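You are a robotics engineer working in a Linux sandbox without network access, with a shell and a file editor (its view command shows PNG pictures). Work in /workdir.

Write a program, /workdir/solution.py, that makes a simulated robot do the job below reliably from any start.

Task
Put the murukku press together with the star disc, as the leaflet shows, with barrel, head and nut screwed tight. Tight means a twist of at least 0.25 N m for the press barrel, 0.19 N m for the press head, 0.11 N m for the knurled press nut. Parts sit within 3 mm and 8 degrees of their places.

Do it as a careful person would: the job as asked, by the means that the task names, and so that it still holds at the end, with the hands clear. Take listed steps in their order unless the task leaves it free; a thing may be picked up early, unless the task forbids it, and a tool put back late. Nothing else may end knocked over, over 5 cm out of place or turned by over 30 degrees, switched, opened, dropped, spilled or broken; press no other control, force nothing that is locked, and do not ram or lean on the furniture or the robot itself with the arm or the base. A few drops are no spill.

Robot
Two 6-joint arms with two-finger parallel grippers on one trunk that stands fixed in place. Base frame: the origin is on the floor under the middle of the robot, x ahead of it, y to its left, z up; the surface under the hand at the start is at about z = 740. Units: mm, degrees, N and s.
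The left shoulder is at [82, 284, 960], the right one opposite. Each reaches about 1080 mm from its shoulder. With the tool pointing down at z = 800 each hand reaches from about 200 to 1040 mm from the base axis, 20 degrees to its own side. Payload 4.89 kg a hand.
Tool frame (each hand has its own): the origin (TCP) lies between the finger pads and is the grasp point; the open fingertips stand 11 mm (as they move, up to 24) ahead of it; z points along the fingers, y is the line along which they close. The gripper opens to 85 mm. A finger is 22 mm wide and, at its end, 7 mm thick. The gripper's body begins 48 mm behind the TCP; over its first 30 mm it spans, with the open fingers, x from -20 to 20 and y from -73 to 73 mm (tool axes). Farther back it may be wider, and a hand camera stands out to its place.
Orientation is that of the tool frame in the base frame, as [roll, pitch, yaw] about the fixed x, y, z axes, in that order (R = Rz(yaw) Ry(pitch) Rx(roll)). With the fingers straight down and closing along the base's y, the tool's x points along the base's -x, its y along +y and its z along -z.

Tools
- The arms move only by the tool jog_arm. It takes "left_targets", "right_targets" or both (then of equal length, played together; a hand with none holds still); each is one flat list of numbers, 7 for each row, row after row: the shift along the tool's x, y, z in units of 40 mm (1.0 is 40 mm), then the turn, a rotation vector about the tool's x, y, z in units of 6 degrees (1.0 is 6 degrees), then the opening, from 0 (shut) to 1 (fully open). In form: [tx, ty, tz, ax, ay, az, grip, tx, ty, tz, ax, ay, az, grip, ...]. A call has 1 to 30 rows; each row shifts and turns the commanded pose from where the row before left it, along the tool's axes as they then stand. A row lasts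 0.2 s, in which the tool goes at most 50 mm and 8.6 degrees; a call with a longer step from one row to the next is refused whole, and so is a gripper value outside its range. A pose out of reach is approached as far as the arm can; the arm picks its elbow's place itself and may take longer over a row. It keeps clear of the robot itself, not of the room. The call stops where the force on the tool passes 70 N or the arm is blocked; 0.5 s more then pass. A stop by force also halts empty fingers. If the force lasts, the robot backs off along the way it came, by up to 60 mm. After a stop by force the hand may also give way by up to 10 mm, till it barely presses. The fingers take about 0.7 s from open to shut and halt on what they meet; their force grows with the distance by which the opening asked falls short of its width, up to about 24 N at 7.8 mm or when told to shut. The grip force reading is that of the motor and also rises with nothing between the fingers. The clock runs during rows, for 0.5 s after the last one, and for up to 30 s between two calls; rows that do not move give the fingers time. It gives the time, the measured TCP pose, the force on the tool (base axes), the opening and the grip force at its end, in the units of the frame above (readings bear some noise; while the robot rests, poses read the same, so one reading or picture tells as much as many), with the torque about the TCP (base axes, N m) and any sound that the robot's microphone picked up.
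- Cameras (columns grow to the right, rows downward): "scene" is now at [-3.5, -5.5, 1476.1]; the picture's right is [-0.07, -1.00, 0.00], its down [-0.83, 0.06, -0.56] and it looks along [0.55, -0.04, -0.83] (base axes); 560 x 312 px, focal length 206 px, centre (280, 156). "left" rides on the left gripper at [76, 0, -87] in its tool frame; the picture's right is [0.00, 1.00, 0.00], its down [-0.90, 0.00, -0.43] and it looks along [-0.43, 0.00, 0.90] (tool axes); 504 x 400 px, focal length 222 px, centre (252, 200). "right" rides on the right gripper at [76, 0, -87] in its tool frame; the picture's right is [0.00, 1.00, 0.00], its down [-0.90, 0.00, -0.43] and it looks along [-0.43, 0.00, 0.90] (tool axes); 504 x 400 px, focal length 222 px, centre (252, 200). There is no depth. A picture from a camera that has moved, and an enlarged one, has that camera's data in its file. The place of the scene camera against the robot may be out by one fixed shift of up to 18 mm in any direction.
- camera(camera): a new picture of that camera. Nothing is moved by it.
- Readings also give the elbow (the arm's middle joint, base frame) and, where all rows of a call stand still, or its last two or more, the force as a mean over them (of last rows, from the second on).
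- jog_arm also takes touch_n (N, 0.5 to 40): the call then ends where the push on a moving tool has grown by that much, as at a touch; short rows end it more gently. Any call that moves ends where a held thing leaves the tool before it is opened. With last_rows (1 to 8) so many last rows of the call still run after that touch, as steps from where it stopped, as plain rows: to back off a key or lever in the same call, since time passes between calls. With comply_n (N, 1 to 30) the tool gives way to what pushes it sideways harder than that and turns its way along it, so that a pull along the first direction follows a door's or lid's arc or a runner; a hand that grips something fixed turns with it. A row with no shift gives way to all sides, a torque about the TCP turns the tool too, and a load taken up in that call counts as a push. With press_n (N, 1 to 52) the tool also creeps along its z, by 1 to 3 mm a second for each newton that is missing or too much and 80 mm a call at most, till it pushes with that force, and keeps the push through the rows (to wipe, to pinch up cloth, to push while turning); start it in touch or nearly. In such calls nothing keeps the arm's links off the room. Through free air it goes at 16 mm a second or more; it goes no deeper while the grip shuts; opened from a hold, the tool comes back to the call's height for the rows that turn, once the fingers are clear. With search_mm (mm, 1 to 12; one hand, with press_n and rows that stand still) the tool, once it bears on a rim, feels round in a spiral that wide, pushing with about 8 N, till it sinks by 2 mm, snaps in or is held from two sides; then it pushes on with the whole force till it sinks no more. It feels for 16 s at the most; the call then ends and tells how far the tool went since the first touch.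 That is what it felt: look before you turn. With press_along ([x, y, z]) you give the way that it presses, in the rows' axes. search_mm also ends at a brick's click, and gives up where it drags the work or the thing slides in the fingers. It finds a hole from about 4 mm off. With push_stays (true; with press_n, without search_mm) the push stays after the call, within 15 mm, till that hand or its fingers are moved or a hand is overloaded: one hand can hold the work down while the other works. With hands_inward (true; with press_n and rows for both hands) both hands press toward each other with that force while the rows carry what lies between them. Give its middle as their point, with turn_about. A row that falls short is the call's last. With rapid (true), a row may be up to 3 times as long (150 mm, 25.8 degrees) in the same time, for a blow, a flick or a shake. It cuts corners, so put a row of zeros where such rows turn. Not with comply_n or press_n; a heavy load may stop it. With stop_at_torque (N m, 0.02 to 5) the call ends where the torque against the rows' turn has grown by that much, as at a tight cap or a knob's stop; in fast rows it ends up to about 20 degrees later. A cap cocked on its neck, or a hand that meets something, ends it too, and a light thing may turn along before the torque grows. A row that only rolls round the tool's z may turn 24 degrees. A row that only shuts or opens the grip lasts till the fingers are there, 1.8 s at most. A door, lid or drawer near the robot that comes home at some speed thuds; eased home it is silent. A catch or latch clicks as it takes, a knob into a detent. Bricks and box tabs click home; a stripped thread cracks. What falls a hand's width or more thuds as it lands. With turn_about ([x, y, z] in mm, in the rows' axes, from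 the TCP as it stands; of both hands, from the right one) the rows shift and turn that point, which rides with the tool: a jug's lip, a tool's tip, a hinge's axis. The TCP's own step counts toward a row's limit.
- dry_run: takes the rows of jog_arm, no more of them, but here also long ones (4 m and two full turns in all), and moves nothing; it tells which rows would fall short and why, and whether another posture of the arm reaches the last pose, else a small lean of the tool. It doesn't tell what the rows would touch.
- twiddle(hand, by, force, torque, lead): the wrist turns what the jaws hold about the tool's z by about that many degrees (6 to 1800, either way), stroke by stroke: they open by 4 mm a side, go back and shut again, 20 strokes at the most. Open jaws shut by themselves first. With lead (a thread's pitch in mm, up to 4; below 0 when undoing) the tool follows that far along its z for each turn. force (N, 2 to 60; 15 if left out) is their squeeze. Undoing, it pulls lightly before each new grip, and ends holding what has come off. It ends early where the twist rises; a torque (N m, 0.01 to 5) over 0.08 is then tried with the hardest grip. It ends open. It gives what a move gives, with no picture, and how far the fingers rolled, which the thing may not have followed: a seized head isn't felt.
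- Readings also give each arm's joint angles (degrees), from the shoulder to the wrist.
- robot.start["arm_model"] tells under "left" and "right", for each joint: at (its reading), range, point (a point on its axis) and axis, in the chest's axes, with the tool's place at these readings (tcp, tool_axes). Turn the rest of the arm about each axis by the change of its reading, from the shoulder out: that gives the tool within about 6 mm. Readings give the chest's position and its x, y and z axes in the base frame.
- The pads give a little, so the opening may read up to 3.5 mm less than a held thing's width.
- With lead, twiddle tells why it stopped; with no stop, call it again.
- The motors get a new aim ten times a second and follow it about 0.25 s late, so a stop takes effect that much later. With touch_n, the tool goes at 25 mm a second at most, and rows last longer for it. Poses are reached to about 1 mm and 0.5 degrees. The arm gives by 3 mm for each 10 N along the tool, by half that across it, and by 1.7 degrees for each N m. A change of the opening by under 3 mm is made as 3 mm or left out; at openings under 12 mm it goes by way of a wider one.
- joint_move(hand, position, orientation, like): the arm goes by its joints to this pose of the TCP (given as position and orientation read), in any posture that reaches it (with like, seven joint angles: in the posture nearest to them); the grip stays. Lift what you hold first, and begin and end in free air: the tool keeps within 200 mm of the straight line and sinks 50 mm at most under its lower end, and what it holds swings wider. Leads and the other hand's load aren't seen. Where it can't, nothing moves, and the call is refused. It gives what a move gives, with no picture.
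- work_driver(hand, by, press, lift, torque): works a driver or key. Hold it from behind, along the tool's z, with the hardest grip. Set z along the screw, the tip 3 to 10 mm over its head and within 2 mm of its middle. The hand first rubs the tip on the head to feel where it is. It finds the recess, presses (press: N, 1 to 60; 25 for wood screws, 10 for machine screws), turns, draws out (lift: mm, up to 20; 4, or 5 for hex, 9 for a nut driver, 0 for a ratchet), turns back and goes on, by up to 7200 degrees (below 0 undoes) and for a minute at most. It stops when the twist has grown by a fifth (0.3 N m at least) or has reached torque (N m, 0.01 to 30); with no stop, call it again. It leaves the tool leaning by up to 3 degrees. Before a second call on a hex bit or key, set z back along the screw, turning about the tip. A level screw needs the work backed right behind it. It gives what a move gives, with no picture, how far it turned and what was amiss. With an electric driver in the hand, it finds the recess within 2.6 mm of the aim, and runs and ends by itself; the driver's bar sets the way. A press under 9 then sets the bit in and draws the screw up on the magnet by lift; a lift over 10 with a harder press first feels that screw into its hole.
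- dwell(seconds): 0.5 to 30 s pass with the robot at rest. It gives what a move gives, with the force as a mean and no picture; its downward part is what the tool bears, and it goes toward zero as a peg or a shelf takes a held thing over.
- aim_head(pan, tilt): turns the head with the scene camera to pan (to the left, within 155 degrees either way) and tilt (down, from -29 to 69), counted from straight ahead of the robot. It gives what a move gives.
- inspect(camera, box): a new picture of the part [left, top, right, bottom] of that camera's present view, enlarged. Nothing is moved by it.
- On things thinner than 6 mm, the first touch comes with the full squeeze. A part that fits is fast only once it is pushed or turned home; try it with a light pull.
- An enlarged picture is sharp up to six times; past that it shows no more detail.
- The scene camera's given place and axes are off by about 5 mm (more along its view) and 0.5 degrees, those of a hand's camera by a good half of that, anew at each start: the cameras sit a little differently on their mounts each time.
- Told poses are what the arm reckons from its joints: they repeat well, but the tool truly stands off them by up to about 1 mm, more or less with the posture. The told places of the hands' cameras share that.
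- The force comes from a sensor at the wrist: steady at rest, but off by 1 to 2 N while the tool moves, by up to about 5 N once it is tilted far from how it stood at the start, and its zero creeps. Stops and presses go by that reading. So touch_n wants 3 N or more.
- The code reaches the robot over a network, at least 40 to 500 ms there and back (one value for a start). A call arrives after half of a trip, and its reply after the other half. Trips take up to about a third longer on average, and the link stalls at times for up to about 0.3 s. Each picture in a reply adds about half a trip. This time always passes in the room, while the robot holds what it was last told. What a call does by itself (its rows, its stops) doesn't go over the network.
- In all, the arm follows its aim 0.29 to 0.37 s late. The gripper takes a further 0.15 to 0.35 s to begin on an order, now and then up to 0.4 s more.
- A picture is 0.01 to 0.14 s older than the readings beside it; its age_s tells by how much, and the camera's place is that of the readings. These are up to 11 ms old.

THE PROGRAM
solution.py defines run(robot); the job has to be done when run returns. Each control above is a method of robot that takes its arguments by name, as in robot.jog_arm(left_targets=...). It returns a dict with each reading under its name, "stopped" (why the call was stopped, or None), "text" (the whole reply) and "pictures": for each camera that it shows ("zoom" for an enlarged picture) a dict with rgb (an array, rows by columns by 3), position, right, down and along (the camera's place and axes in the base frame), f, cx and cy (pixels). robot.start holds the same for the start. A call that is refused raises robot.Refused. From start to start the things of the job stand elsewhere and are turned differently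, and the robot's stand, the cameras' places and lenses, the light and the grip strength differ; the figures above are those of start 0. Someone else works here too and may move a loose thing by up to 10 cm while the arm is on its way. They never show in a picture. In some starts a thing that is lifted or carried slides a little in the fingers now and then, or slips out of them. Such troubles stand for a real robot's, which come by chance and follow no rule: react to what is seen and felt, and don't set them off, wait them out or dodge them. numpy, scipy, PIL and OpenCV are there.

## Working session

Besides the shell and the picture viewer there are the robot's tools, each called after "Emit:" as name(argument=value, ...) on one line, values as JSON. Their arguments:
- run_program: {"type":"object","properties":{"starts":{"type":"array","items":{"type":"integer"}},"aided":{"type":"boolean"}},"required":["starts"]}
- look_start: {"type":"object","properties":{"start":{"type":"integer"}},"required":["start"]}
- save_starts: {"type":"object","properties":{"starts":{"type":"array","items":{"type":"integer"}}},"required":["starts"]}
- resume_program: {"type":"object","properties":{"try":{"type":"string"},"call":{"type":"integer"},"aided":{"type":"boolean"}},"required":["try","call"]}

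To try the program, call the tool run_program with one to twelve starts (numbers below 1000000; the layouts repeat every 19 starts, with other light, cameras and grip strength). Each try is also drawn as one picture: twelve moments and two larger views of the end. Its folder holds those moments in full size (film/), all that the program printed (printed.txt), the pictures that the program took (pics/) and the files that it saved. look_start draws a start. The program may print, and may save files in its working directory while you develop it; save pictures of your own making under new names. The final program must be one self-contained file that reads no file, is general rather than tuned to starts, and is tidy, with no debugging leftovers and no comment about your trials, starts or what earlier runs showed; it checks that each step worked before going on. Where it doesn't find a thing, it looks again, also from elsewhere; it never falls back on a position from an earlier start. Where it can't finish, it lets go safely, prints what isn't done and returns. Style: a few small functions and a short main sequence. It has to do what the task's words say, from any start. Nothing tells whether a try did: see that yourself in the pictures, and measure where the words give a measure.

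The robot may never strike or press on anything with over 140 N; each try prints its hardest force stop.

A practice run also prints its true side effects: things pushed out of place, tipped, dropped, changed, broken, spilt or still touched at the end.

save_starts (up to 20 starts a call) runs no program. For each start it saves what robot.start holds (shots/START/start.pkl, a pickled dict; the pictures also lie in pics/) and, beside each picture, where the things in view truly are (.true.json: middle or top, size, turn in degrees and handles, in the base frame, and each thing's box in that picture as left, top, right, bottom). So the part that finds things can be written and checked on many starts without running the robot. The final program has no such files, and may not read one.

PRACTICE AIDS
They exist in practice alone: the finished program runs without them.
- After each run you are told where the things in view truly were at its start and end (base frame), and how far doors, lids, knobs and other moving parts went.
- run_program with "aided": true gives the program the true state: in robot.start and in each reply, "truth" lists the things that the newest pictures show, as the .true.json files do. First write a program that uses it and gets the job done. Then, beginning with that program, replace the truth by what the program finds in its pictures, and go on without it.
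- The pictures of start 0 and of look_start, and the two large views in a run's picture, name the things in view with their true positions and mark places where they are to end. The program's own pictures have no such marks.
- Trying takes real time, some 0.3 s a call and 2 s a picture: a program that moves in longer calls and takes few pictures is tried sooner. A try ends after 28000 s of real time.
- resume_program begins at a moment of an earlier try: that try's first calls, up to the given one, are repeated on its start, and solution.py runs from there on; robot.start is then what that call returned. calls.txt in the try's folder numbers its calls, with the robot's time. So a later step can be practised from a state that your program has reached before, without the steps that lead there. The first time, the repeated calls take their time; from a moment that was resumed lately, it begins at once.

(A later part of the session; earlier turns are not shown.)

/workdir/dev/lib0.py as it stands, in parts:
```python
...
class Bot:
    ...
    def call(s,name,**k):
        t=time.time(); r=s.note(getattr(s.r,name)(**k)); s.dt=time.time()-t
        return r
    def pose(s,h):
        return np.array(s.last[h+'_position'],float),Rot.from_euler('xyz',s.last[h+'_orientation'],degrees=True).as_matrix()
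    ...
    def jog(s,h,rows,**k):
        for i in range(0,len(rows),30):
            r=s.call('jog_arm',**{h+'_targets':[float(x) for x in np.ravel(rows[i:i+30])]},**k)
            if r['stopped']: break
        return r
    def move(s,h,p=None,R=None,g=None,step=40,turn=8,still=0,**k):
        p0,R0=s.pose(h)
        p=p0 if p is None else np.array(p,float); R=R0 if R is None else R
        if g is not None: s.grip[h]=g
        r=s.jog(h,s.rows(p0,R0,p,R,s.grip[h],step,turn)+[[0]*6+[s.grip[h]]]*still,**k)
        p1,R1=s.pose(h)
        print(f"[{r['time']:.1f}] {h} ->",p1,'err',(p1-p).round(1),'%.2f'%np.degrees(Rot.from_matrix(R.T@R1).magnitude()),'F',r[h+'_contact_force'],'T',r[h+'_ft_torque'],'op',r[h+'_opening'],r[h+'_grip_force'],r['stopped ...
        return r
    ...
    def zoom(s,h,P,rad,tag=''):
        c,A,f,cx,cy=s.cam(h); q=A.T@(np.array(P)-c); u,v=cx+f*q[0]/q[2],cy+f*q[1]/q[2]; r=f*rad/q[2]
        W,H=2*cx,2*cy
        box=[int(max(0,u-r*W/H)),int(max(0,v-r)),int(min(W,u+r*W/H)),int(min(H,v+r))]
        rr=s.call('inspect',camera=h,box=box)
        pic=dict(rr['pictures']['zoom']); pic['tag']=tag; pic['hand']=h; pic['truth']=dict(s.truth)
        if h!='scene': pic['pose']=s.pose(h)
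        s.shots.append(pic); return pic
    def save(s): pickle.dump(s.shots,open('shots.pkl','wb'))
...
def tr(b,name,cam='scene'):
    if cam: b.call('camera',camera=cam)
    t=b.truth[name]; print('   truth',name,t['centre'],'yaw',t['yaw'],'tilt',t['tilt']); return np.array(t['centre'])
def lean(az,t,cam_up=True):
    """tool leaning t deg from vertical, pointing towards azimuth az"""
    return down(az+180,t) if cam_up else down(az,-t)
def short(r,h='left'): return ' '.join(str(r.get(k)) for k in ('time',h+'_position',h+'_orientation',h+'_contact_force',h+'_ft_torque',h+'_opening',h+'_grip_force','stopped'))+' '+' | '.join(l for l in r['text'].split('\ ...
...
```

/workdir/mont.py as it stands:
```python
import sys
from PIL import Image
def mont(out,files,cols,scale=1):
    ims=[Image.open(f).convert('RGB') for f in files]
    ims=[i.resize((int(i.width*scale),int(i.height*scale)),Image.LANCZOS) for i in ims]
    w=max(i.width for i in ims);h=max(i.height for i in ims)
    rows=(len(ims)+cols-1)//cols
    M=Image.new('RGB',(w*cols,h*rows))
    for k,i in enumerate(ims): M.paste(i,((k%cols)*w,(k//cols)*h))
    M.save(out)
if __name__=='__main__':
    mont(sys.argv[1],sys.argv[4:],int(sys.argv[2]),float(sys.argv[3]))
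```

```bash
cd /workdir; head -24 runs/019_start0/printed.txt; tail -1 runs/019_start0/calls.txt; cat > dev/e10.py <<'EOF'
def run(robot):
    b=Bot(robot); h='left'; H='right'; b.grip={h:0,H:0}
    r=b.call('twiddle',hand=h,by=60,force=60,torque=.3,lead=2); print(short(r,h),r['right_ft_torque'],r['left_joint angles']); tr(b,'press head')
    b.move(h,b.pose(h)[0]+[0,0,50],g=1)
    C=tr(b,'press head')
    R=lean(-90,25,True); z=R[:,2]
    P=np.array([C[0],C[1],832])-z*10
    b.move(h,P-z*90,R); print(b.last['left_joint angles']);b.move(h,P-z*20,R); b.move(h,P,R,step=5,touch_n=4); b.move(h,g=0,still=1); tr(b,'press head'); b.zoom('scene',C,120)
    for i in range(5):
        p,R=b.pose(h)
        ax=R.T@[0,0,-1.]
        r=b.jog(h,[[0,0,0,*(ax*1.5/6),0]]*3,turn_about=list(R.T@(np.array([C[0],C[1],832])-p))); print(short(r,h),'R',r['right_ft_torque'],r['right_contact_force']); tr(b,'press head'); tr(b,'press barrel',None)
    b.save()
EOF
cat dev/lib0.py dev/e10.py > solution.py
```

```text
   truth press head [531.0, -63.0, 871.0] yaw -85.0 tilt 0
   truth press barrel [531.0, -63.0, 791.0] yaw 177.0 tilt 0
[346.8] left -> [530.8 -62.4 916. ] err [0.2 0.  0. ] 0.00 F [1.7, 0.4, -1.0] T [-0.06, 0.23, -0.01] op 34.4 0.0 None dt 2.8
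[347.8] left -> [529.7 -63.2 903.1] err [-1.3 -0.2 -2.9] 0.10 F [0.8, 0.7, -0.4] T [-0.09, 0.11, 0.0] op 34.4 0.2 None dt 0.6
[349.6] left -> [530.  -63.2 903.3] err [0.3 0.  0.2] 0.14 F [1.6, 0.3, 0.3] T [-0.07, 0.03, 0.0] op 21.6 23.4 None dt 2.3
roll 300 {'press_n': 6, 'stop_at_torque': 0.09} 358.0 [529.7, -62.8, 901.4] [179.9, 0.0, 32.7] [0.1, -0.7, 0.7] [0.11, 0.1, -0.06] 21.6 24.2 stopped in row 21 (left hand): the torque grew by the amount asked; the commanded pose is now the measured one  dt 17
   truth press head [529.0, -63.0, 869.0] yaw 38.0 tilt 0
   truth press barrel [529.0, -63.0, 791.0] yaw 161.0 tilt 0
   truth press ring [529.0, -63.0, 749.0] yaw 7.0 tilt 0
[34.3, 30.2, 0.0, 87.8, 118.1, 90.0, -113.0]
[359.6] left -> [529.7 -62.8 901.4] err [0. 0. 0.] 0.40 F [0.4, -0.2, -0.2] T [0.03, 0.06, 0.0] op 33.7 0.1 None dt 1.8
[360.5] left -> [529.7 -63.1 904.8] err [ 0.  -0.3  0.4] 0.00 F [0.8, -0.2, -0.7] T [0.03, 0.11, -0.01] op 33.7 0.0 None dt 0.6
[364.9] left -> [529.7 -63.1 900.7] err [ 0.  -0.3 -0.7] 0.30 F [0.5, -0.3, 0.2] T [0.04, 0.06, 0.0] op 33.7 0.0 None dt 2.6
   truth press head [529.0, -63.0, 869.0] yaw 39.0 tilt 0
[366.1] right -> [ 529.  -119.3  820.6] err [0.  0.2 0.6] 0.29 F [-0.5, -2.6, 2.9] T [-0.17, -0.09, -0.16] op 84.8 0.1 None dt 0.6
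[368.2] right -> [528.9 -66.4 791.2] err [-0.1  0.1 -0.7] 0.31 F [-0.8, -2.7, 2.2] T [-0.07, -0.11, -0.19] op 84.8 0.1 None dt 1.3
[370.2] right -> [529.  -66.6 791.3] err [ 0.1 -0.2  0.1] 0.00 F [-0.6, -2.1, 3.0] T [-0.18, -0.17, -0.1] op 47.5 23.8 None dt 2.5
   truth press head [529.0, -63.0, 869.0] yaw 39.0 tilt 0
[371.4] left -> [529.6 -63.2 901.8] err [ 0.6 -0.2  0.4] 0.00 F [0.0, 0.0, 0.0] T [0.01, -0.01, 0.0] op 33.7 0.1 None dt 1.7
[373.3] left -> [529.5 -63.3 901.8] err [-0.1 -0.1  0. ] 0.10 F [0.2, -0.4, 0.1] T [-0.05, 0.04, 0.0] op 21.6 24.2 None dt 3.4
roll 12 {} 374.9 [529.5, -62.9, 901.8] [179.9, 0.1, 158.1] [0.1, -2.5, 0.4] [-0.01, 0.04, 0.17] 21.6 23.6 None  dt 3
   R [-0.14, -0.06, -0.29]
   truth press head [529.0, -63.0, 870.0] yaw 33.0 tilt 0
   truth press barrel [529.0, -63.0, 791.0] yaw 161.0 tilt 0
220 387.6 s camera
```

Emit:
resume_program(try="019_start0", call=220, aided=true)

```text
start 0: the program ran to its end; ended at 412 s after 21 calls; force stops 0; side effects: press barrel is still touched; picture: runs/020_start0/film.png
truly, at the start (base frame, mm): press ring middle [532.0, -63.0, 749.0], turned -107.0 degrees; star disc middle [395.0, 285.0, 758.0], turned 90.0 degrees; press piston middle [522.0, 185.0, 763.0], turned -77.0 degrees; press crank middle [353.0, -382.0, 759.0], turned 23.0 degrees; press washer middle [485.0, 235.0, 757.0], turned 90.0 degrees; crank grip middle [309.0, -326.0, 754.0], turned -150.0 degrees; press barrel middle [604.0, 335.0, 772.0], turned -165.0 degrees; press head middle [485.0, 361.0, 765.0], turned -136.0 degrees; knurled press nut middle [595.0, -342.0, 757.0], turned 47.0 degrees; towel middle [748.0, -164.0, 763.0], its own corners [[807.0, -182.0, 741.0], [778.0, -259.0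, 741.0], [778.0, -248.0, 750.0], [782.0, -48.0, 741.0]], 23% lying open; murukku press leaflet middle [789.0, 207.0, 873.0], turned -95.0 degrees; press disc board middle [480.0, 285.0, 748.0], turned -90.0 degrees; ribbon disc middle [395.0, 375.0, 758.0], turned 90.0 degrees; press crank board middle [484.0, -299.0, 744.0], turned -93.0 degrees; sieve disc middle [395.0, 195.0, 758.0], turned 90.0 degrees
truly, at the end (base frame, mm): press ring middle [529.0, -63.0, 749.0], turned 8.0 degrees; press crank middle [353.0, -382.0, 759.0], turned 23.0 degrees; crank grip middle [309.0, -326.0, 754.0], turned -150.0 degrees; press barrel middle [529.0, -63.0, 791.0], turned 161.0 degrees; press head middle [529.0, -63.0, 869.0], turned 33.0 degrees; press crank board middle [484.0, -299.0, 744.0], turned -93.0 degrees; towel middle [748.0, -164.0, 763.0], its own corners [[807.0, -182.0, 741.0], [778.0, -259.0, 741.0], [778.0, -248.0, 750.0], [782.0, -48.0, 741.0]], 23% lying open; sieve disc middle [395.0, 195.0, 758.0], turned 90.0 degrees; press disc board middle [480.0, 285.0, 748.0], turned -90.0 degrees; murukku press leaflet middle [789.0, 207.0, 873.0], turned -95.0 degrees
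394.2 [529.2, -63.3, 901.3] [179.9, -0.1, 13.8] [0.5, -0.5, -0.8] [0.06, 0.06, -0.01] 32.8 0.2 None fingers rolled: 60.0 | strokes: 1 [-0.02, 0.02, -0.12] [34.4, 30.2, 0.0, 87.9, 118.2, 90.0, -131.8]
   truth press head [529.0, -63.0, 869.0] yaw 33.0 tilt 0
[396.2] left -> [529.2 -63.1 951. ] err [ 0.   0.2 -0.3] 0.10 F [0.5, 0.6, -1.2] T [-0.07, 0.06, -0.02] op 85.1 0.1 None dt 3.0
   truth press head [529.0, -63.0, 869.0] yaw 33.0 tilt 0
[398.6] left -> [527.9 -46.8 939. ] err [ -1.1 -26.1  16.4] 63.62 F [0.9, -0.3, -0.2] T [0.05, 0.12, -0.02] op 85.1 0.1 None dt 3.7
[31.5, 22.3, 0.0, 97.4, 129.8, 85.4, -175.1]
[399.6] left -> [527.6 -47.9 939.4] err [-1.4  2.4 80.2] 63.72 F [0.1, -0.2, -0.1] T [0.02, 0.01, -0.01] op 85.1 0.0 None dt 1.6
[400.5] left -> [526.6 -49.8 937.6] err [-2.4  9.  96.5] 63.02 F [0.4, 0.3, 0.2] T [-0.03, 0.06, -0.02] op 85.1 0.0 None dt 1.6
[402.9] left -> [526.6 -49.9 937.6] err [ 0.  -0.1  0. ] 0.00 F [0.7, 0.3, 0.3] T [-0.04, 0.1, -0.03] op 0.0 18.5 None dt 4.0
   truth press head [529.0, -63.0, 869.0] yaw 33.0 tilt 0
404.9 [525.2, -53.1, 937.7] [174.8, -10.1, -27.6] [0.5, 0.5, -0.2] [-0.07, 0.06, -0.03] 0.0 19.3 None  R [-0.04, -0.19, -0.18] [-1.0, -2.4, 1.6]
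   truth press head [529.0, -63.0, 869.0] yaw 33.0 tilt 0
   truth press barrel [529.0, -63.0, 791.0] yaw 161.0 tilt 0
406.7 [523.0, -56.1, 937.8] [174.8, -10.1, -27.9] [0.2, 0.5, 0.2] [-0.07, 0.04, -0.03] 0.0 19.1 None  R [0.1, -0.09, -0.11] [-0.7, -2.3, 1.8]
   truth press head [529.0, -63.0, 869.0] yaw 33.0 tilt 0
   truth press barrel [529.0, -63.0, 791.0] yaw 161.0 tilt 0
408.2 [520.6, -60.2, 937.9] [175.5, -10.3, -28.2] [0.3, 2.2, 1.5] [-0.12, 0.14, -0.04] 0.0 19.1 None  R [0.2, -0.12, -0.13] [-0.8, -2.6, 1.6]
   truth press head [529.0, -63.0, 869.0] yaw 33.0 tilt 0
   truth press barrel [529.0, -63.0, 791.0] yaw 161.0 tilt 0
409.8 [518.4, -63.8, 937.9] [176.0, -10.1, -28.8] [0.8, -0.1, 0.0] [0.03, 0.12, -0.02] 0.0 19.2 None  R [-0.13, -0.15, -0.12] [-0.5, -2.2, 2.8]
   truth press head [529.0, -63.0, 869.0] yaw 33.0 tilt 0
   truth press barrel [529.0, -63.0, 791.0] yaw 161.0 tilt 0
411.4 [516.2, -67.2, 938.0] [176.0, -10.1, -29.3] [0.9, 0.1, -0.4] [-0.02, 0.12, -0.03] 0.0 19.3 None  R [0.04, -0.15, -0.17] [-1.6, -2.6, 2.1]
   truth press head [529.0, -63.0, 869.0] yaw 33.0 tilt 0
   truth press barrel [529.0, -63.0, 791.0] yaw 161.0 tilt 0
```

```bash
cd /workdir
python3 - <<'EOF'
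import pickle,numpy as np
np.set_printoptions(precision=2,suppress=True,linewidth=200)
s=pickle.load(open('shots/0/start.pkl','rb'))
print(s.keys())
for h in ('left','right'):
    m=s['arm_model'][h]
    for k,v in m.items(): print(h,k,v)
EOF
grep -h "Nm\|N m" -r runs/015_start0/printed.txt | head -3; cat start0/pics/000_scene.json | head -40
```

```text
dict_keys(['stopped', 'text', 'time', 'left_position', 'left_orientation', 'left_contact_force', 'left_ft_torque', 'left_opening', 'left_grip_force', 'left_joint angles', 'left_elbow', 'right_position', 'right_orientation', 'right_contact_force', 'right_ft_torque', 'right_opening', 'right_grip_force', 'right_joint angles', 'right_elbow', 'chest position', 'chest axes', 'head pan, tilt', 'pictures', 'arm_model'])
left at [-9.13, 7.43, 0.0, 100.27, 107.71, 90.01, -9.13]
left range [[-170.0, 170.0], [-95.0, 112.0], [0.0, 0.0], [2.0, 164.0], [-66.0, 273.0], [-170.0, 170.0], [-175.0, 175.0]]
left point [[60.0, 420.0, 0.0], [81.9, 283.7, 0.0], [81.9, 283.7, 0.0], [115.3, 421.8, 421.4], [484.1, 481.1, 302.3], [504.2, 355.7, 302.3], [603.0, 371.6, 202.3]]
left axis [[0.0, 0.0, -1.0], [-0.1587, 0.9873, 0.0], [0.0, 0.0, 0.0], [-0.1587, 0.9873, 0.0], [0.1587, -0.9873, 0.0], [0.9873, 0.1587, 0.0001], [-0.0001, -0.0001, 1.0]]
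left slides [False, False, False, False, False, False, False]
left tcp [603.0, 371.6, 60.2]
left tool_axes [[-1.0, 0.0, -0.0001], [0.0, 1.0, 0.0001], [0.0001, 0.0001, -1.0]]
right at [5.81, 17.78, 0.0, 86.68, 104.46, 90.03, 5.78]
right range [[-170.0, 170.0], [-95.0, 112.0], [0.0, 0.0], [2.0, 164.0], [-66.0, 273.0], [-170.0, 170.0], [-175.0, 175.0]]
right point [[60.0, -420.0, 0.0], [46.0, -282.7, 0.0], [46.0, -282.7, 0.0], [188.4, -399.9, 404.7], [566.0, -361.4, 306.9], [553.2, -235.1, 306.9], [652.6, -225.0, 206.9]]
right axis [[0.0, 0.0, 1.0], [-0.1013, 0.9949, 0.0], [0.0, 0.0, 0.0], [-0.1013, 0.9949, 0.0], [0.1013, -0.9949, 0.0], [-0.9949, -0.1013, 0.0], [0.0001, -0.0006, -1.0]]
right slides [False, False, False, False, False, False, False]
right tcp [652.7, -225.1, 64.8]
right tool_axes [[-1.0, -0.0006, -0.0001], [-0.0006, 1.0, -0.0006], [0.0001, -0.0006, -1.0]]
{"position": [-3.5, -5.5, 1476.1], "right": [-0.0664, -0.9978, 0.0], "down": [-0.8297, 0.0552, -0.5555], "along": [0.5542, -0.0369, -0.8315], "f": 205.9, "cx": 280.0, "cy": 156.0, "age_s": 0.017}
```

View /workdir/runs/020_start0/film.png

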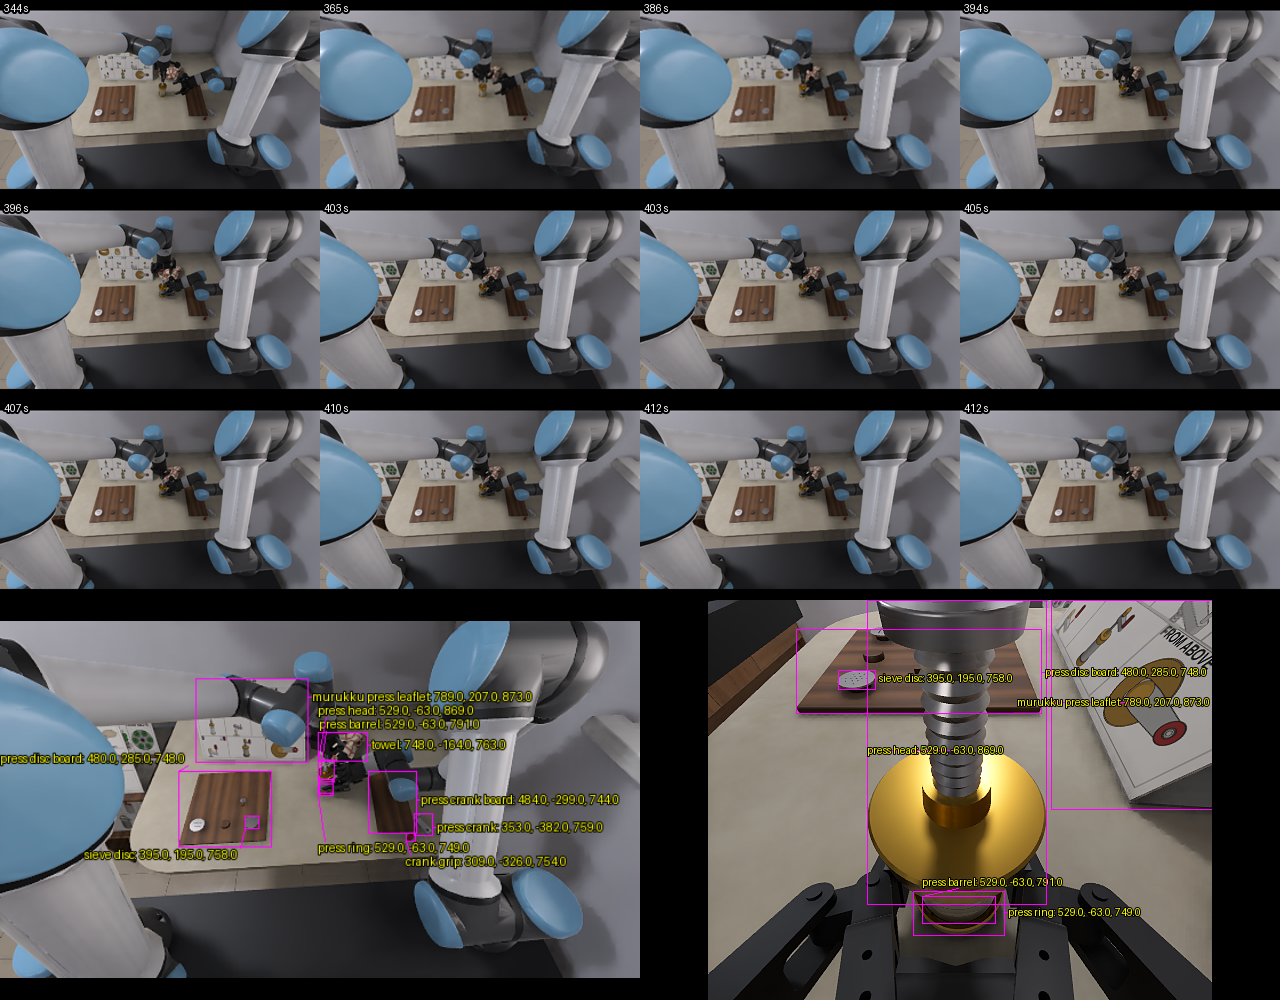

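```bash
cd /workdir; cat > dev/m0.py <<'EOF'
import pickle, time
import numpy as np
from scipy.spatial.transform import Rotation
np.set_printoptions(precision=1,suppress=True,linewidth=200)
UP = np.array([0.0, 0.0, 1.0])

class Trouble(Exception):
    pass

def unit(v):
    return v / np.linalg.norm(v, axis=-1, keepdims=True)

def turn(axis, degrees):
    return Rotation.from_rotvec(np.asarray(axis, float) * np.radians(degrees)).as_matrix()

def rotvec(R):
    return np.degrees(Rotation.from_matrix(R).as_rotvec())

def tool(azimuth, lean=0.0):
    """Tool axes with the camera towards azimuth; a positive lean points the fingers that way."""
    return turn(UP, azimuth) @ np.diag([1.0, -1.0, -1.0]) @ turn([0, 1, 0], lean)

def reach(width):
    return np.sqrt(57.15 ** 2 - (width / 2 - 6) ** 2) - 32.97

class Arm:
    def __init__(self, bot, side):
        self.bot, self.side = bot, side
        self.model = {k: np.array(v, float) for k, v in bot.robot.start["arm_model"][side].items()}
        self.chest = np.array(bot.state["chest position"], float)
        self.width = 85.0
        self.sense = np.sign(self.model["axis"][6] @ self.model["tool_axes"][2])

    def read(self, name):
        return np.array(self.bot.state[f"{self.side}_{name}"], float)

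    @property
    def p(self):
        return self.read("position")

    @property
    def R(self):
        return Rotation.from_euler("xyz", self.read("orientation"), degrees=True).as_matrix()

    def links(self, q):
        R, t, points, axes = np.eye(3), self.chest, [], []
        for point, axis, change in zip(self.model["point"], self.model["axis"], q - self.model["at"]):
            points.append(R @ point + t)
            axes.append(R @ axis)
            R = R @ turn(axis, change)
            t = points[-1] - R @ point
        return np.array(points), np.array(axes), R @ self.model["tcp"] + t, R @ self.model["tool_axes"].T

    def solve(self, p, R):
        q = np.array([0, 15, 0, 90, 105, 90, 0.0])
        for _ in range(40):
            points, axes, tcp, frame = self.links(q)
            error = np.r_[(p - tcp) / 300, R[:, 2] - frame[:, 2]]
            if np.abs(error).max() < 1e-3:
                q[6] = self.sense * np.degrees(np.arctan2(R[:, 0] @ frame[:, 1], R[:, 0] @ frame[:, 0]))
                low, high = self.model["range"].T
                return q if np.all((q >= low) & (q <= high)) else None
            J = np.c_[np.cross(axes, tcp - points) / 300, np.cross(axes, frame[:, 2])][:6].T
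            step = np.degrees(np.linalg.solve(J.T @ J + 1e-3 * np.eye(6), J.T @ error))
            q[:6] += step * min(1, 20 / np.abs(step).max())
        return None

    def jog(self, rows, **options):
        rows = [[*np.divide(shift, 40), *np.divide(spin, 6), self.width / 85] for shift, spin in rows]
        for i in range(0, len(rows), 30):
            reply = self.bot.call("jog_arm", **{f"{self.side}_targets": np.ravel(rows[i:i + 30]).tolist()}, **options)
            if reply["stopped"]:
                return reply["stopped"]

    def go(self, p=None, R=None, step=45, **options):
        p0, R0 = self.p, self.R
        p, R = p0 if p is None else np.array(p,float), R0 if R is None else R
        q = self.solve(p, R)
        if q is None:
            raise Trouble("pose out of reach")
        roll = self.sense * (q[6] - self.read("joint angles")[6])
        swing = rotvec(R0.T @ R @ turn(UP, -roll))
        n = int(max(np.linalg.norm(p - p0) / step, (np.linalg.norm(swing) + abs(roll)) / 8.3)) + 1
        frames = [R0 @ turn(swing, i / n) @ turn(UP, roll * i / n) for i in range(n + 1)]
        s=self.jog([(a.T @ (p - p0) / n, rotvec(a.T @ b)) for a, b in zip(frames, frames[1:])], **options)
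        self.say('go err %s %.1f'%(self.p-p,np.linalg.norm(rotvec(R.T@self.R))))
        return s

    def open(self, width):
        self.width = width
        self.jog([(np.zeros(3), np.zeros(3))]); self.say('grip')
        return float(self.read("opening"))

    def roll(self, degrees, rate, **options):
        n = int(np.ceil(abs(degrees) / rate))
        s=self.jog([(np.zeros(3), UP * degrees / n)] * n, **options); self.say('roll %.0f'%degrees); return s

    def say(self,what):
        s=self.bot.state; print('[%.0f]'%s['time'],self.side[0],what,self.p,'q7 %.0f'%self.read('joint angles')[6],'F',self.read('contact_force'),'T',s[self.side+'_ft_torque'],'op',self.read('opening'),(s['stopped'] or '')[:70],' | '.join(l for l in s['text'].split('\n') if not l.startswith(('right','left','chest','head pan','time','stopped'))))

class Bot:
    def __init__(self, robot):
        self.robot, self.state = robot, dict(robot.start)
        self.truth={}; self.shots=[]
        self.left, self.right = Arm(self, "left"), Arm(self, "right")
        for a in (self.left,self.right): a.width=0 if a.read('grip_force')>10 else min(85,float(a.read('opening')))
    def call(self, name, **arguments):
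        reply = getattr(self.robot, name)(**arguments)
        self.state.update(reply)
        for t in reply.get('truth') or []: self.truth[t['name']]=t
        return reply
    def tr(self,name,cam='scene'):
        if cam: self.call('camera',camera=cam)
        t=self.truth[name]; print('   truth',name,t['centre'],'yaw',t['yaw'],'tilt',t['tilt']); return np.array(t['centre'])
    def zoom(s,a,P,rad,tag=''):
        c,A,f,cx,cy=a.p+a.R@[76,0,-87],a.R@np.array([[0,1,0],[-.9025,0,-.4306],[-.4306,0,.9025]]).T,222.1,252,200
        q=A.T@(np.array(P)-c); u,v=cx+f*q[0]/q[2],cy+f*q[1]/q[2]; r=f*rad/q[2]
        W,H=2*cx,2*cy
        box=[int(max(0,u-r*W/H)),int(max(0,v-r)),int(min(W,u+r*W/H)),int(min(H,v+r))]
        pic=dict(s.call('inspect',camera=a.side,box=box)['pictures']['zoom']); pic.update(tag=tag,hand=a.side,truth=dict(s.truth),pose=(a.p,a.R),opening=float(a.read('opening')))
        s.shots.append(pic); return pic
    def save(s): pickle.dump(s.shots,open('shots.pkl','wb'))
EOF
cat > /tmp/t.py <<'EOF'
exec(open('/workdir/dev/m0.py').read())
class R_: start=pickle.load(open('/workdir/shots/0/start.pkl','rb'))
b=Bot(R_)
for a in (b.left,b.right):
    print(a.solve(a.p,a.R),a.read('joint angles'),a.sense)
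t=time.time()
for az,l in ((180,0),(0,0),(90,0),(-90,0),(-90,25),(-90,75),(90,-65),(-45,75),(0,75),(90,44),(180,44)):
    print(az,l,b.left.solve(np.array([530,-60,830.]),tool(az,l)),b.right.solve(np.array([530,-60,830.]),tool(-az,l)))
print(time.time()-t)
EOF
python3 /tmp/t.py
```

```text
[ -9.1   7.4   0.  100.3 107.7  90.   -9.1] [ -9.1   7.4   0.  100.3 107.7  90.   -9.1] -1.0
[  5.8  17.8   0.   86.7 104.5  90.    5.8] [  5.8  17.8   0.   86.7 104.5  90.    5.8] 1.0
180 0 [ 34.1  35.2   0.   91.7 126.9  90.   34.1] [ 24.3  26.6   0.  106.5 133.2  90.   24.3]
0 0 [  34.1   35.2    0.    91.7  126.9   90.  -145.9] [  24.3   26.6    0.   106.5  133.2   90.  -155.7]
90 0 [ 34.1  35.2   0.   91.7 126.9  90.  -55.9] [ 24.3  26.6   0.  106.5 133.2  90.  -65.7]
-90 0 [ 34.1  35.2   0.   91.7 126.9  90.  124.1] [ 24.3  26.6   0.  106.5 133.2  90.  114.3]
-90 25 [ 25.9  32.2   0.  105.6 149.3  67.7 118.2] [ 14.3  24.7   0.  117.2 148.4  65.8 105.7]
-90 75 [ 13.   54.1   0.  112.2 206.4  19.8 131.8] [ -1.   41.1   0.  125.9 163.3  15.   86.3]
90 -65 [ 14.6  45.9   0.  115.2 189.5  28.7 -58.4] [  0.8  36.4   0.  125.8 163.9  25.  -88.1]
-45 75 None [ 10.8  58.    0.  130.2 260.2  57.1 170. ]
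0 75 [  49.3   59.6    0.   103.6  230.9  137.1 -163.3] [  38.6   57.3    0.   119.9  248.3  127.1 -168.3]
90 44 [ 44.4  54.1   0.   58.4  78.4 119.8 -36.3] [ 37.4  42.    0.   82.4  94.  123.5 -43.2]
180 44 [27.3 54.2  0.  56.6 70.2 71.4 20.4] [18.9 45.3  0.  73.3 76.2 77.  13.8]
0.01818084716796875
```

```bash
cd /workdir; cat > dev/e11.py <<'EOF'
def run(robot):
    b=Bot(robot); L,R=b.left,b.right
    L.open(40); L.go(L.p+[0,0,60]); R.open(85); R.go(R.p-40*R.R[:,2])
    C=b.tr('press head'); S=C*[1,1,0]
    T=tool(90,70); P=S+[0,0,790]-T[:,2]*4
    R.go(P-50*T[:,2],T); R.go(P,T,step=10); R.open(0)
    L.go(S+[0,60,960],tool(90,-50)); L.open(85)
    T=tool(90,-50); P=S+[0,0,833]-T[:,2]*8
    L.go(P-60*T[:,2],T); L.go(P,T,step=10); L.open(0); b.tr('press head'); b.zoom(R,C,80)
    for i in range(4):
        R0=L.R; ax=R0.T@-UP
        L.jog([(np.zeros(3),ax*1.5)]*2,turn_about=list(R0.T@(S+[0,0,833]-L.p))); L.say('swing'); R.say(''); b.tr('press head'); b.tr('press barrel',None)
    L.open(85); R.open(85); L.go(L.p-60*L.R[:,2]); R.go(R.p-60*R.R[:,2])
    L.go(S+[0,200,980],tool(180))
    # crank
    R.go([480,-250,880],tool(180)); K=b.tr('press crank'); yaw=b.truth['press crank']['yaw']; ex=turn(UP,yaw)[:,0]
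    Hh=K-23*ex; Hh[2]=740
    R.go([Hh[0],-300,830],tool(yaw+180)); R.open(45); R.go(Hh+[0,0,80]); b.zoom(R,K,60); R.go(Hh+[0,0,40]); R.go(Hh+[0,0,26],step=5); R.open(0); b.zoom(R,K,60)
    R.go(Hh+[0,0,70]); b.zoom(R,R.p-[0,0,20],40); R.go([450,-280,835]); R.go([500,-200,980],tool(90))
    C=b.tr('press head'); S=C*[1,1,0]
    R.go(S+[0,0,980]); R.go(S+[0,0,955]); b.zoom(R,S+[0,0,915],40); b.tr('press crank'); R.go(S+[1,0,945]); b.zoom(R,S+[0,0,915],40)
    R.go(S+[1,0,905],step=3,touch_n=4);  b.zoom(R,S+[0,0,915],40); b.tr('press crank'); b.tr('press head',None)
    R.open(40); R.go(R.p+[0,0,40]); b.zoom(R,S+[0,0,915],50); b.tr('press crank'); b.tr('press head',None)
    R.go([500,-250,950],tool(180))
    b.save()
EOF
cat dev/m0.py dev/e11.py > solution.py
```

```text
(no output)
```

Emit:
resume_program(try="019_start0", call=220, aided=true)

```text
start 0: the program ran to its end; ended at 461 s after 57 calls; force stops 0; side effects: none; picture: runs/021_start0/film.png
truly, at the start (base frame, mm): press ring middle [532.0, -63.0, 749.0], turned -107.0 degrees; star disc middle [395.0, 285.0, 758.0], turned 90.0 degrees; press piston middle [522.0, 185.0, 763.0], turned -77.0 degrees; press crank middle [353.0, -382.0, 759.0], turned 23.0 degrees; press washer middle [485.0, 235.0, 757.0], turned 90.0 degrees; crank grip middle [309.0, -326.0, 754.0], turned -150.0 degrees; press barrel middle [604.0, 335.0, 772.0], turned -165.0 degrees; press head middle [485.0, 361.0, 765.0], turned -136.0 degrees; knurled press nut middle [595.0, -342.0, 757.0], turned 47.0 degrees; towel middle [748.0, -164.0, 763.0], its own corners [[807.0, -182.0, 741.0], [778.0, -259.0, 741.0], [778.0, -248.0, 750.0], [782.0, -48.0, 741.0]], 23% lying open; murukku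 press leaflet middle [789.0, 207.0, 873.0], turned -95.0 degrees; press disc board middle [480.0, 285.0, 748.0], turned -90.0 degrees; ribbon disc middle [395.0, 375.0, 758.0], turned 90.0 degrees; press crank board middle [484.0, -299.0, 744.0], turned -93.0 degrees; sieve disc middle [395.0, 195.0, 758.0], turned 90.0 degrees
truly, at the end (base frame, mm): press ring middle [529.0, -64.0, 749.0], turned 8.0 degrees; press crank middle [529.0, -89.0, 908.0], turned -89.0 degrees; crank grip middle [309.0, -326.0, 754.0], turned -150.0 degrees; press barrel middle [529.0, -64.0, 791.0], turned 161.0 degrees; press head middle [529.0, -64.0, 869.0], turned 23.0 degrees; knurled press nut middle [595.0, -342.0, 757.0], turned 47.0 degrees; press crank board middle [484.0, -299.0, 744.0], turned -93.0 degrees; sieve disc middle [395.0, 195.0, 758.0], turned 90.0 degrees; press disc board middle [480.0, 285.0, 748.0], turned -90.0 degrees; murukku press leaflet middle [789.0, 207.0, 873.0], turned -95.0 degrees; towel middle [748.0, -164.0, 763.0], its own corners [[807.0, -182.0, 741.0], [778.0, -259.0, 741.0], [778.0, -248.0, 750.0], [782.0, -48.0, 741.0]], 23% lying open; ribbon disc middle [395.0, 375.0, 758.0], turned 90.0 degrees
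 [-0.22, -0.09, -0.24] op 84.8  
[425] l go err [-0.3 -0.6  0.5] 0.2 [528.7 136.4 980.5] q7 17 F [ 0.7 -0.9 -0.7] T [0.13, 0.09, 0.0] op 84.8  
[429] r go err [-0.1  0.2 -0.4] 0.2 [ 479.9 -249.8  879.6] q7 5 F [ 0.  -0.1 -0.7] T [0.02, 0.01, 0.0] op 84.8  
   truth press crank [353.0, -382.0, 759.0] yaw 23.0 tilt 0
[431] r go err [-0.4 -0.1  0. ] 0.4 [ 331.4 -300.1  830. ] q7 -26 F [ 0.4 -1.3  0.1] T [0.23, 0.07, 0.01] op 84.8  
[432] r grip [ 331.1 -299.9  830. ] q7 -26 F [ 0.8 -1.7 -0.4] T [0.27, 0.14, 0.03] op 44.8  
[434] r go err [-0.  -0.2 -0.2] 0.2 [ 331.8 -391.2  819.8] q7 -46 F [ 0.2 -0.9  0. ] T [0.14, 0.02, 0.02] op 44.8  
[436] r go err [-0.9 -0.   0.1] 0.2 [ 330.9 -391.   780.1] q7 -46 F [ 0.2 -0.9  0.3] T [0.14, 0.02, 0.02] op 44.8  
[437] r go err [0.9 0.1 0.2] 0.0 [ 332.7 -390.9  766.2] q7 -46 F [ 0.2 -0.8  0.7] T [0.12, 0.03, 0.03] op 44.8  
[438] r grip [ 332.8 -390.8  766.2] q7 -46 F [ 0.1 -0.5  0.6] T [0.11, 0.02, 0.03] op 22.0  
[440] r go err [ 0.2 -0.2  0.1] 0.0 [ 332.  -391.2  810.1] q7 -46 F [-0.2 -0.8 -0.1] T [0.14, -0.02, 0.01] op 22.0  
[442] r go err [0.2 0.7 0. ] 0.0 [ 450.2 -279.3  835. ] q7 -22 F [ 0.3 -1.1 -0.1] T [0.16, 0.04, 0.02] op 22.0  
[446] r go err [-0.3 -0.8  0.2] 0.4 [ 499.7 -200.8  980.2] q7 100 F [ 0.5 -1.2  0.2] T [0.18, 0.06, 0.0] op 22.0  
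   truth press head [529.0, -64.0, 869.0] yaw 23.0 tilt 0
[448] r go err [ 0.1  1.1 -0.9] 0.3 [529.1 -62.9 979.1] q7 114 F [ 0.5 -1.6 -0.5] T [0.24, 0.07, 0.01] op 22.0  
[449] r go err [-0.4 -1.2  0.9] 0.1 [528.6 -65.2 955.9] q7 114 F [ 1.  -1.4  0.7] T [0.22, 0.14, 0.02] op 22.0  
   truth press crank [528.0, -89.0, 948.0] yaw -90.0 tilt 0
[450] r go err [-0.3 -0.1 -0.1] 0.1 [529.7 -64.1 944.9] q7 114 F [ 0.2 -0.6 -0.4] T [0.11, 0.03, 0.04] op 22.0  
[454] r go err [-0.5  0.3 11. ] 0.0 [529.5 -63.7 916. ] q7 114 F [-0.3 -1.3  0.5] T [0.21, 0.0, 0.03] op 22.0 stopped in row 12 (right hand): the force on the tool changed by as mu 
   truth press crank [529.0, -87.0, 909.0] yaw -90.0 tilt 0
   truth press head [529.0, -64.0, 869.0] yaw 23.0 tilt 0
[455] r grip [529.5 -63.7 916. ] q7 114 F [ 0.1 -1.2  0.3] T [0.19, 0.01, 0.03] op 40.3  
[456] r go err [-0.1  0.1 -0.1] 0.0 [529.4 -63.6 955.9] q7 114 F [-0.5 -0.6 -0.3] T [0.09, -0.08, 0.0] op 40.3  
   truth press crank [529.0, -89.0, 908.0] yaw -89.0 tilt 7
   truth press head [529.0, -64.0, 869.0] yaw 23.0 tilt 0
[461] r go err [ 0.6  0.  -0.1] 0.2 [ 500.6 -250.   949.9] q7 5 F [ 0.7 -0.3  0.6] T [0.06, 0.11, 0.0] op 40.3
```

```bash
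cd /workdir; cut -c1-190 runs/021_start0/printed.txt | head -62; tail -1 runs/021_start0/calls.txt
```

```text
[389] l grip [528.8 -63.1 901.5] q7 -72 F [ 0.5 -0.3 -0.2] T [0.05, 0.06, 0.0] op 39.6  
[390] l go err [ 0.8 -0.1  0.4] 0.0 [529.6 -63.2 961.9] q7 -72 F [ 0.4 -0.7 -0.3] T [0.09, 0.05, -0.01] op 39.6  
[392] r grip [529.  -66.7 791.3] q7 92 F [-0.5 -2.   2.3] T [-0.12, -0.09, -0.15] op 84.8  
[393] r go err [-0.1  0.3 -0.5] 0.1 [ 528.7 -101.7  809.6] q7 83 F [-0.6 -2.3  2.2] T [-0.1, -0.06, -0.17] op 84.8  
   truth press head [529.0, -63.0, 869.0] yaw 34.0 tilt 0
[395] r go err [ 0.3 -0.7  0.3] 0.2 [ 529.3 -114.4  808.8] q7 70 F [-0.4 -3.2  2.6] T [-0.16, -0.04, -0.16] op 84.8  
[397] r go err [ 0.1  1.  -0.2] 0.4 [529.1 -65.8 791.2] q7 87 F [-0.6 -3.3  3.2] T [-0.23, -0.1, -0.17] op 84.8  
[400] r grip [529.  -65.9 791.2] q7 87 F [-1.3 -3.6  3.1] T [-0.12, -0.07, -0.17] op 47.5  
[402] l go err [-0.3  0.7  0.3] 0.3 [528.7  -2.3 960.3] q7 -71 F [ 1.4  0.2 -0.8] T [-0.11, 0.13, -0.2] op 39.6  
[403] l grip [528.7  -2.4 960.2] q7 -71 F [ 1.1  0.  -0.9] T [-0.09, 0.11, -0.17] op 85.1  
[404] l go err [-0.7 -0.3 -0.2] 0.3 [528.3 -11.2 876.5] q7 -71 F [ 0.9 -0.1 -0.4] T [-0.03, 0.1, -0.15] op 85.1  
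[406] l go err [0.6 0.4 0.3] 0.2 [529.6 -56.5 838.4] q7 -63 F [ 1.3  0.5 -0.3] T [-0.07, 0.14, -0.19] op 85.1  
[408] l grip [528.9 -56.4 838.4] q7 -63 F [ 0.4  0.8 -1.1] T [-0.17, 0.11, -0.21] op 56.9  
   truth press head [529.0, -63.0, 869.0] yaw 34.0 tilt 0
[410] l swing [529.5 -56.7 838.1] q7 -67 F [-0.7 -1.1 -1.2] T [-0.1, 0.15, 0.03] op 56.9  
[410] r  [529.3 -66.  791.2] q7 88 F [ 1.2 -2.2  2.7] T [-0.15, -0.09, -0.48] op 47.5  
   truth press head [529.0, -64.0, 869.0] yaw 31.0 tilt 0
   truth press barrel [529.0, -64.0, 791.0] yaw 161.0 tilt 0
[411] l swing [529.8 -56.8 838.1] q7 -72 F [ 0.5 -0.7 -1.5] T [-0.17, 0.14, 0.06] op 56.9  
[411] r  [529.3 -66.1 791.2] q7 88 F [ 0.6 -1.5  2.6] T [-0.11, -0.11, -0.5] op 47.5  
   truth press head [529.0, -64.0, 869.0] yaw 28.0 tilt 0
   truth press barrel [529.0, -64.0, 791.0] yaw 161.0 tilt 0
[413] l swing [530.  -56.8 838.3] q7 -76 F [-0.2 -0.8 -1.2] T [-0.15, 0.08, 0.16] op 56.9  
[413] r  [529.3 -66.1 791.2] q7 88 F [ 0.3 -1.5  2.8] T [-0.16, -0.11, -0.56] op 47.5  
   truth press head [529.0, -64.0, 869.0] yaw 25.0 tilt 0
   truth press barrel [529.0, -64.0, 791.0] yaw 161.0 tilt 0
[414] l swing [530.4 -56.9 838.2] q7 -81 F [ 0.  -0.6 -2.1] T [-0.22, 0.17, 0.15] op 56.9  
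[414] r  [529.3 -66.2 791.2] q7 88 F [ 0.2 -1.3  2.6] T [-0.16, -0.1, -0.52] op 47.5  
   truth press head [529.0, -64.0, 869.0] yaw 22.0 tilt 0
   truth press barrel [529.0, -64.0, 791.0] yaw 161.0 tilt 0
[416] l grip [530.5 -56.9 838.3] q7 -82 F [ 1.2 -0.2 -2.2] T [-0.21, 0.19, -0.17] op 84.8  
[417] r grip [529.1 -66.1 791.2] q7 87 F [-0.6 -3.   3.2] T [-0.25, -0.06, -0.19] op 84.8  
[419] l go err [0.9 0.6 0.4] 0.1 [540.9 -11.3 877.2] q7 -89 F [ 1.3  0.4 -2. ] T [-0.26, 0.17, -0.17] op 84.8  
[420] r go err [-0.1 -0.3  0.5] 0.1 [ 529.2 -122.9  812.1] q7 68 F [-1.  -2.   2.5] T [-0.22, -0.09, -0.24] op 84.8  
[425] l go err [-0.3 -0.6  0.5] 0.2 [528.7 136.4 980.5] q7 17 F [ 0.7 -0.9 -0.7] T [0.13, 0.09, 0.0] op 84.8  
[429] r go err [-0.1  0.2 -0.4] 0.2 [ 479.9 -249.8  879.6] q7 5 F [ 0.  -0.1 -0.7] T [0.02, 0.01, 0.0] op 84.8  
   truth press crank [353.0, -382.0, 759.0] yaw 23.0 tilt 0
[431] r go err [-0.4 -0.1  0. ] 0.4 [ 331.4 -300.1  830. ] q7 -26 F [ 0.4 -1.3  0.1] T [0.23, 0.07, 0.01] op 84.8  
[432] r grip [ 331.1 -299.9  830. ] q7 -26 F [ 0.8 -1.7 -0.4] T [0.27, 0.14, 0.03] op 44.8  
[434] r go err [-0.  -0.2 -0.2] 0.2 [ 331.8 -391.2  819.8] q7 -46 F [ 0.2 -0.9  0. ] T [0.14, 0.02, 0.02] op 44.8  
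[436] r go err [-0.9 -0.   0.1] 0.2 [ 330.9 -391.   780.1] q7 -46 F [ 0.2 -0.9  0.3] T [0.14, 0.02, 0.02] op 44.8  
[437] r go err [0.9 0.1 0.2] 0.0 [ 332.7 -390.9  766.2] q7 -46 F [ 0.2 -0.8  0.7] T [0.12, 0.03, 0.03] op 44.8  
[438] r grip [ 332.8 -390.8  766.2] q7 -46 F [ 0.1 -0.5  0.6] T [0.11, 0.02, 0.03] op 22.0  
[440] r go err [ 0.2 -0.2  0.1] 0.0 [ 332.  -391.2  810.1] q7 -46 F [-0.2 -0.8 -0.1] T [0.14, -0.02, 0.01] op 22.0  
[442] r go err [0.2 0.7 0. ] 0.0 [ 450.2 -279.3  835. ] q7 -22 F [ 0.3 -1.1 -0.1] T [0.16, 0.04, 0.02] op 22.0  
[446] r go err [-0.3 -0.8  0.2] 0.4 [ 499.7 -200.8  980.2] q7 100 F [ 0.5 -1.2  0.2] T [0.18, 0.06, 0.0] op 22.0  
   truth press head [529.0, -64.0, 869.0] yaw 23.0 tilt 0
[448] r go err [ 0.1  1.1 -0.9] 0.3 [529.1 -62.9 979.1] q7 114 F [ 0.5 -1.6 -0.5] T [0.24, 0.07, 0.01] op 22.0  
[449] r go err [-0.4 -1.2  0.9] 0.1 [528.6 -65.2 955.9] q7 114 F [ 1.  -1.4  0.7] T [0.22, 0.14, 0.02] op 22.0  
   truth press crank [528.0, -89.0, 948.0] yaw -90.0 tilt 0
[450] r go err [-0.3 -0.1 -0.1] 0.1 [529.7 -64.1 944.9] q7 114 F [ 0.2 -0.6 -0.4] T [0.11, 0.03, 0.04] op 22.0  
[454] r go err [-0.5  0.3 11. ] 0.0 [529.5 -63.7 916. ] q7 114 F [-0.3 -1.3  0.5] T [0.21, 0.0, 0.03] op 22.0 stopped in row 12 (right hand): the force on the tool changed by as mu 
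   truth press crank [529.0, -87.0, 909.0] yaw -90.0 tilt 0
   truth press head [529.0, -64.0, 869.0] yaw 23.0 tilt 0
[455] r grip [529.5 -63.7 916. ] q7 114 F [ 0.1 -1.2  0.3] T [0.19, 0.01, 0.03] op 40.3  
[456] r go err [-0.1  0.1 -0.1] 0.0 [529.4 -63.6 955.9] q7 114 F [-0.5 -0.6 -0.3] T [0.09, -0.08, 0.0] op 40.3  
   truth press crank [529.0, -89.0, 908.0] yaw -89.0 tilt 7
   truth press head [529.0, -64.0, 869.0] yaw 23.0 tilt 0
[461] r go err [ 0.6  0.  -0.1] 0.2 [ 500.6 -250.   949.9] q7 5 F [ 0.7 -0.3  0.6] T [0.06, 0.11, 0.0] op 40.3  
277 460.6 s jog_arm
```

```bash
cd /workdir; cat last.sh; ./last.sh 8 4 0.8 2>&1 | tail -1; cat > dev/e12.py <<'EOF'
def run(robot):
    b=Bot(robot); L,R=b.left,b.right
    L.go([485,235,900],tool(180)); W=b.tr('press washer','left'); L.open(34); L.go(W+[0,0,70]); b.zoom(L,W,30); L.go(W+[0,0,35]); L.go(W+[0,0,21],step=5); L.open(0); b.zoom(L,W,30)
    L.go(W+[0,0,220]); b.zoom(L,L.p-[0,0,21],20); b.tr('press washer','left')
    C=b.tr('press head'); S=C*[1,1,0]
    L.go(S+[0,0,980]); L.go(S+[0,0,960]); L.go(S+[0,0,947]); b.zoom(L,S+[0,0,915],30); b.tr('press washer','left')
    L.go(S+[0,0,915],step=2,touch_n=3); b.zoom(L,S+[0,0,905],30); b.tr('press washer','left'); b.tr('press crank',None)
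    L.open(30); L.go(L.p+[0,0,30]); b.zoom(L,S+[0,0,905],30); b.tr('press washer','left'); b.tr('press crank',None)
    L.go(S+[0,150,960]); L.open(85)
    T=tool(-90,72); P=S+[0,0,833]-T[:,2]*8
    L.go(P-70*T[:,2]+[0,0,30],T); L.go(P-50*T[:,2],T); L.go(P,T,step=10); L.open(0); b.zoom(L,S+[0,0,905],40)
    N=b.tr('knurled press nut'); R.go([N[0],-280,835]); R.go(N+[0,0,70]); b.zoom(R,N,30); R.go(N+[0,0,35]); R.go(N+[0,0,18],step=5); R.open(0); b.zoom(R,N,30); R.go(N+[0,0,70]); R.go([N[0],-280,835])
    R.go([S[0],-200,980],tool(20)); R.go(S+[0,0,980]); R.go(S+[0,0,960]); R.go(S+[0,0,948]); b.zoom(R,S+[0,0,915],30); b.zoom(L,S+[0,0,910],30); b.tr('knurled press nut','right')
    R.go(S+[0,0,920],step=2,touch_n=3); b.tr('knurled press nut','right');  b.zoom(L,S+[0,0,910],30)
    b.save()
EOF
cat dev/m0.py dev/e12.py > solution.py
```

```text
#!/bin/bash
# montage of the last N zoom pictures of the newest run
R=$(ls -d runs/*_* | sort -V | tail -1); N=${1:-8}; python3 mont.py /tmp/a.png ${2:-4} ${3:-0.75} $(ls $R/pics/*zoom.png | tail -$N); echo $R
runs/021_start0
```

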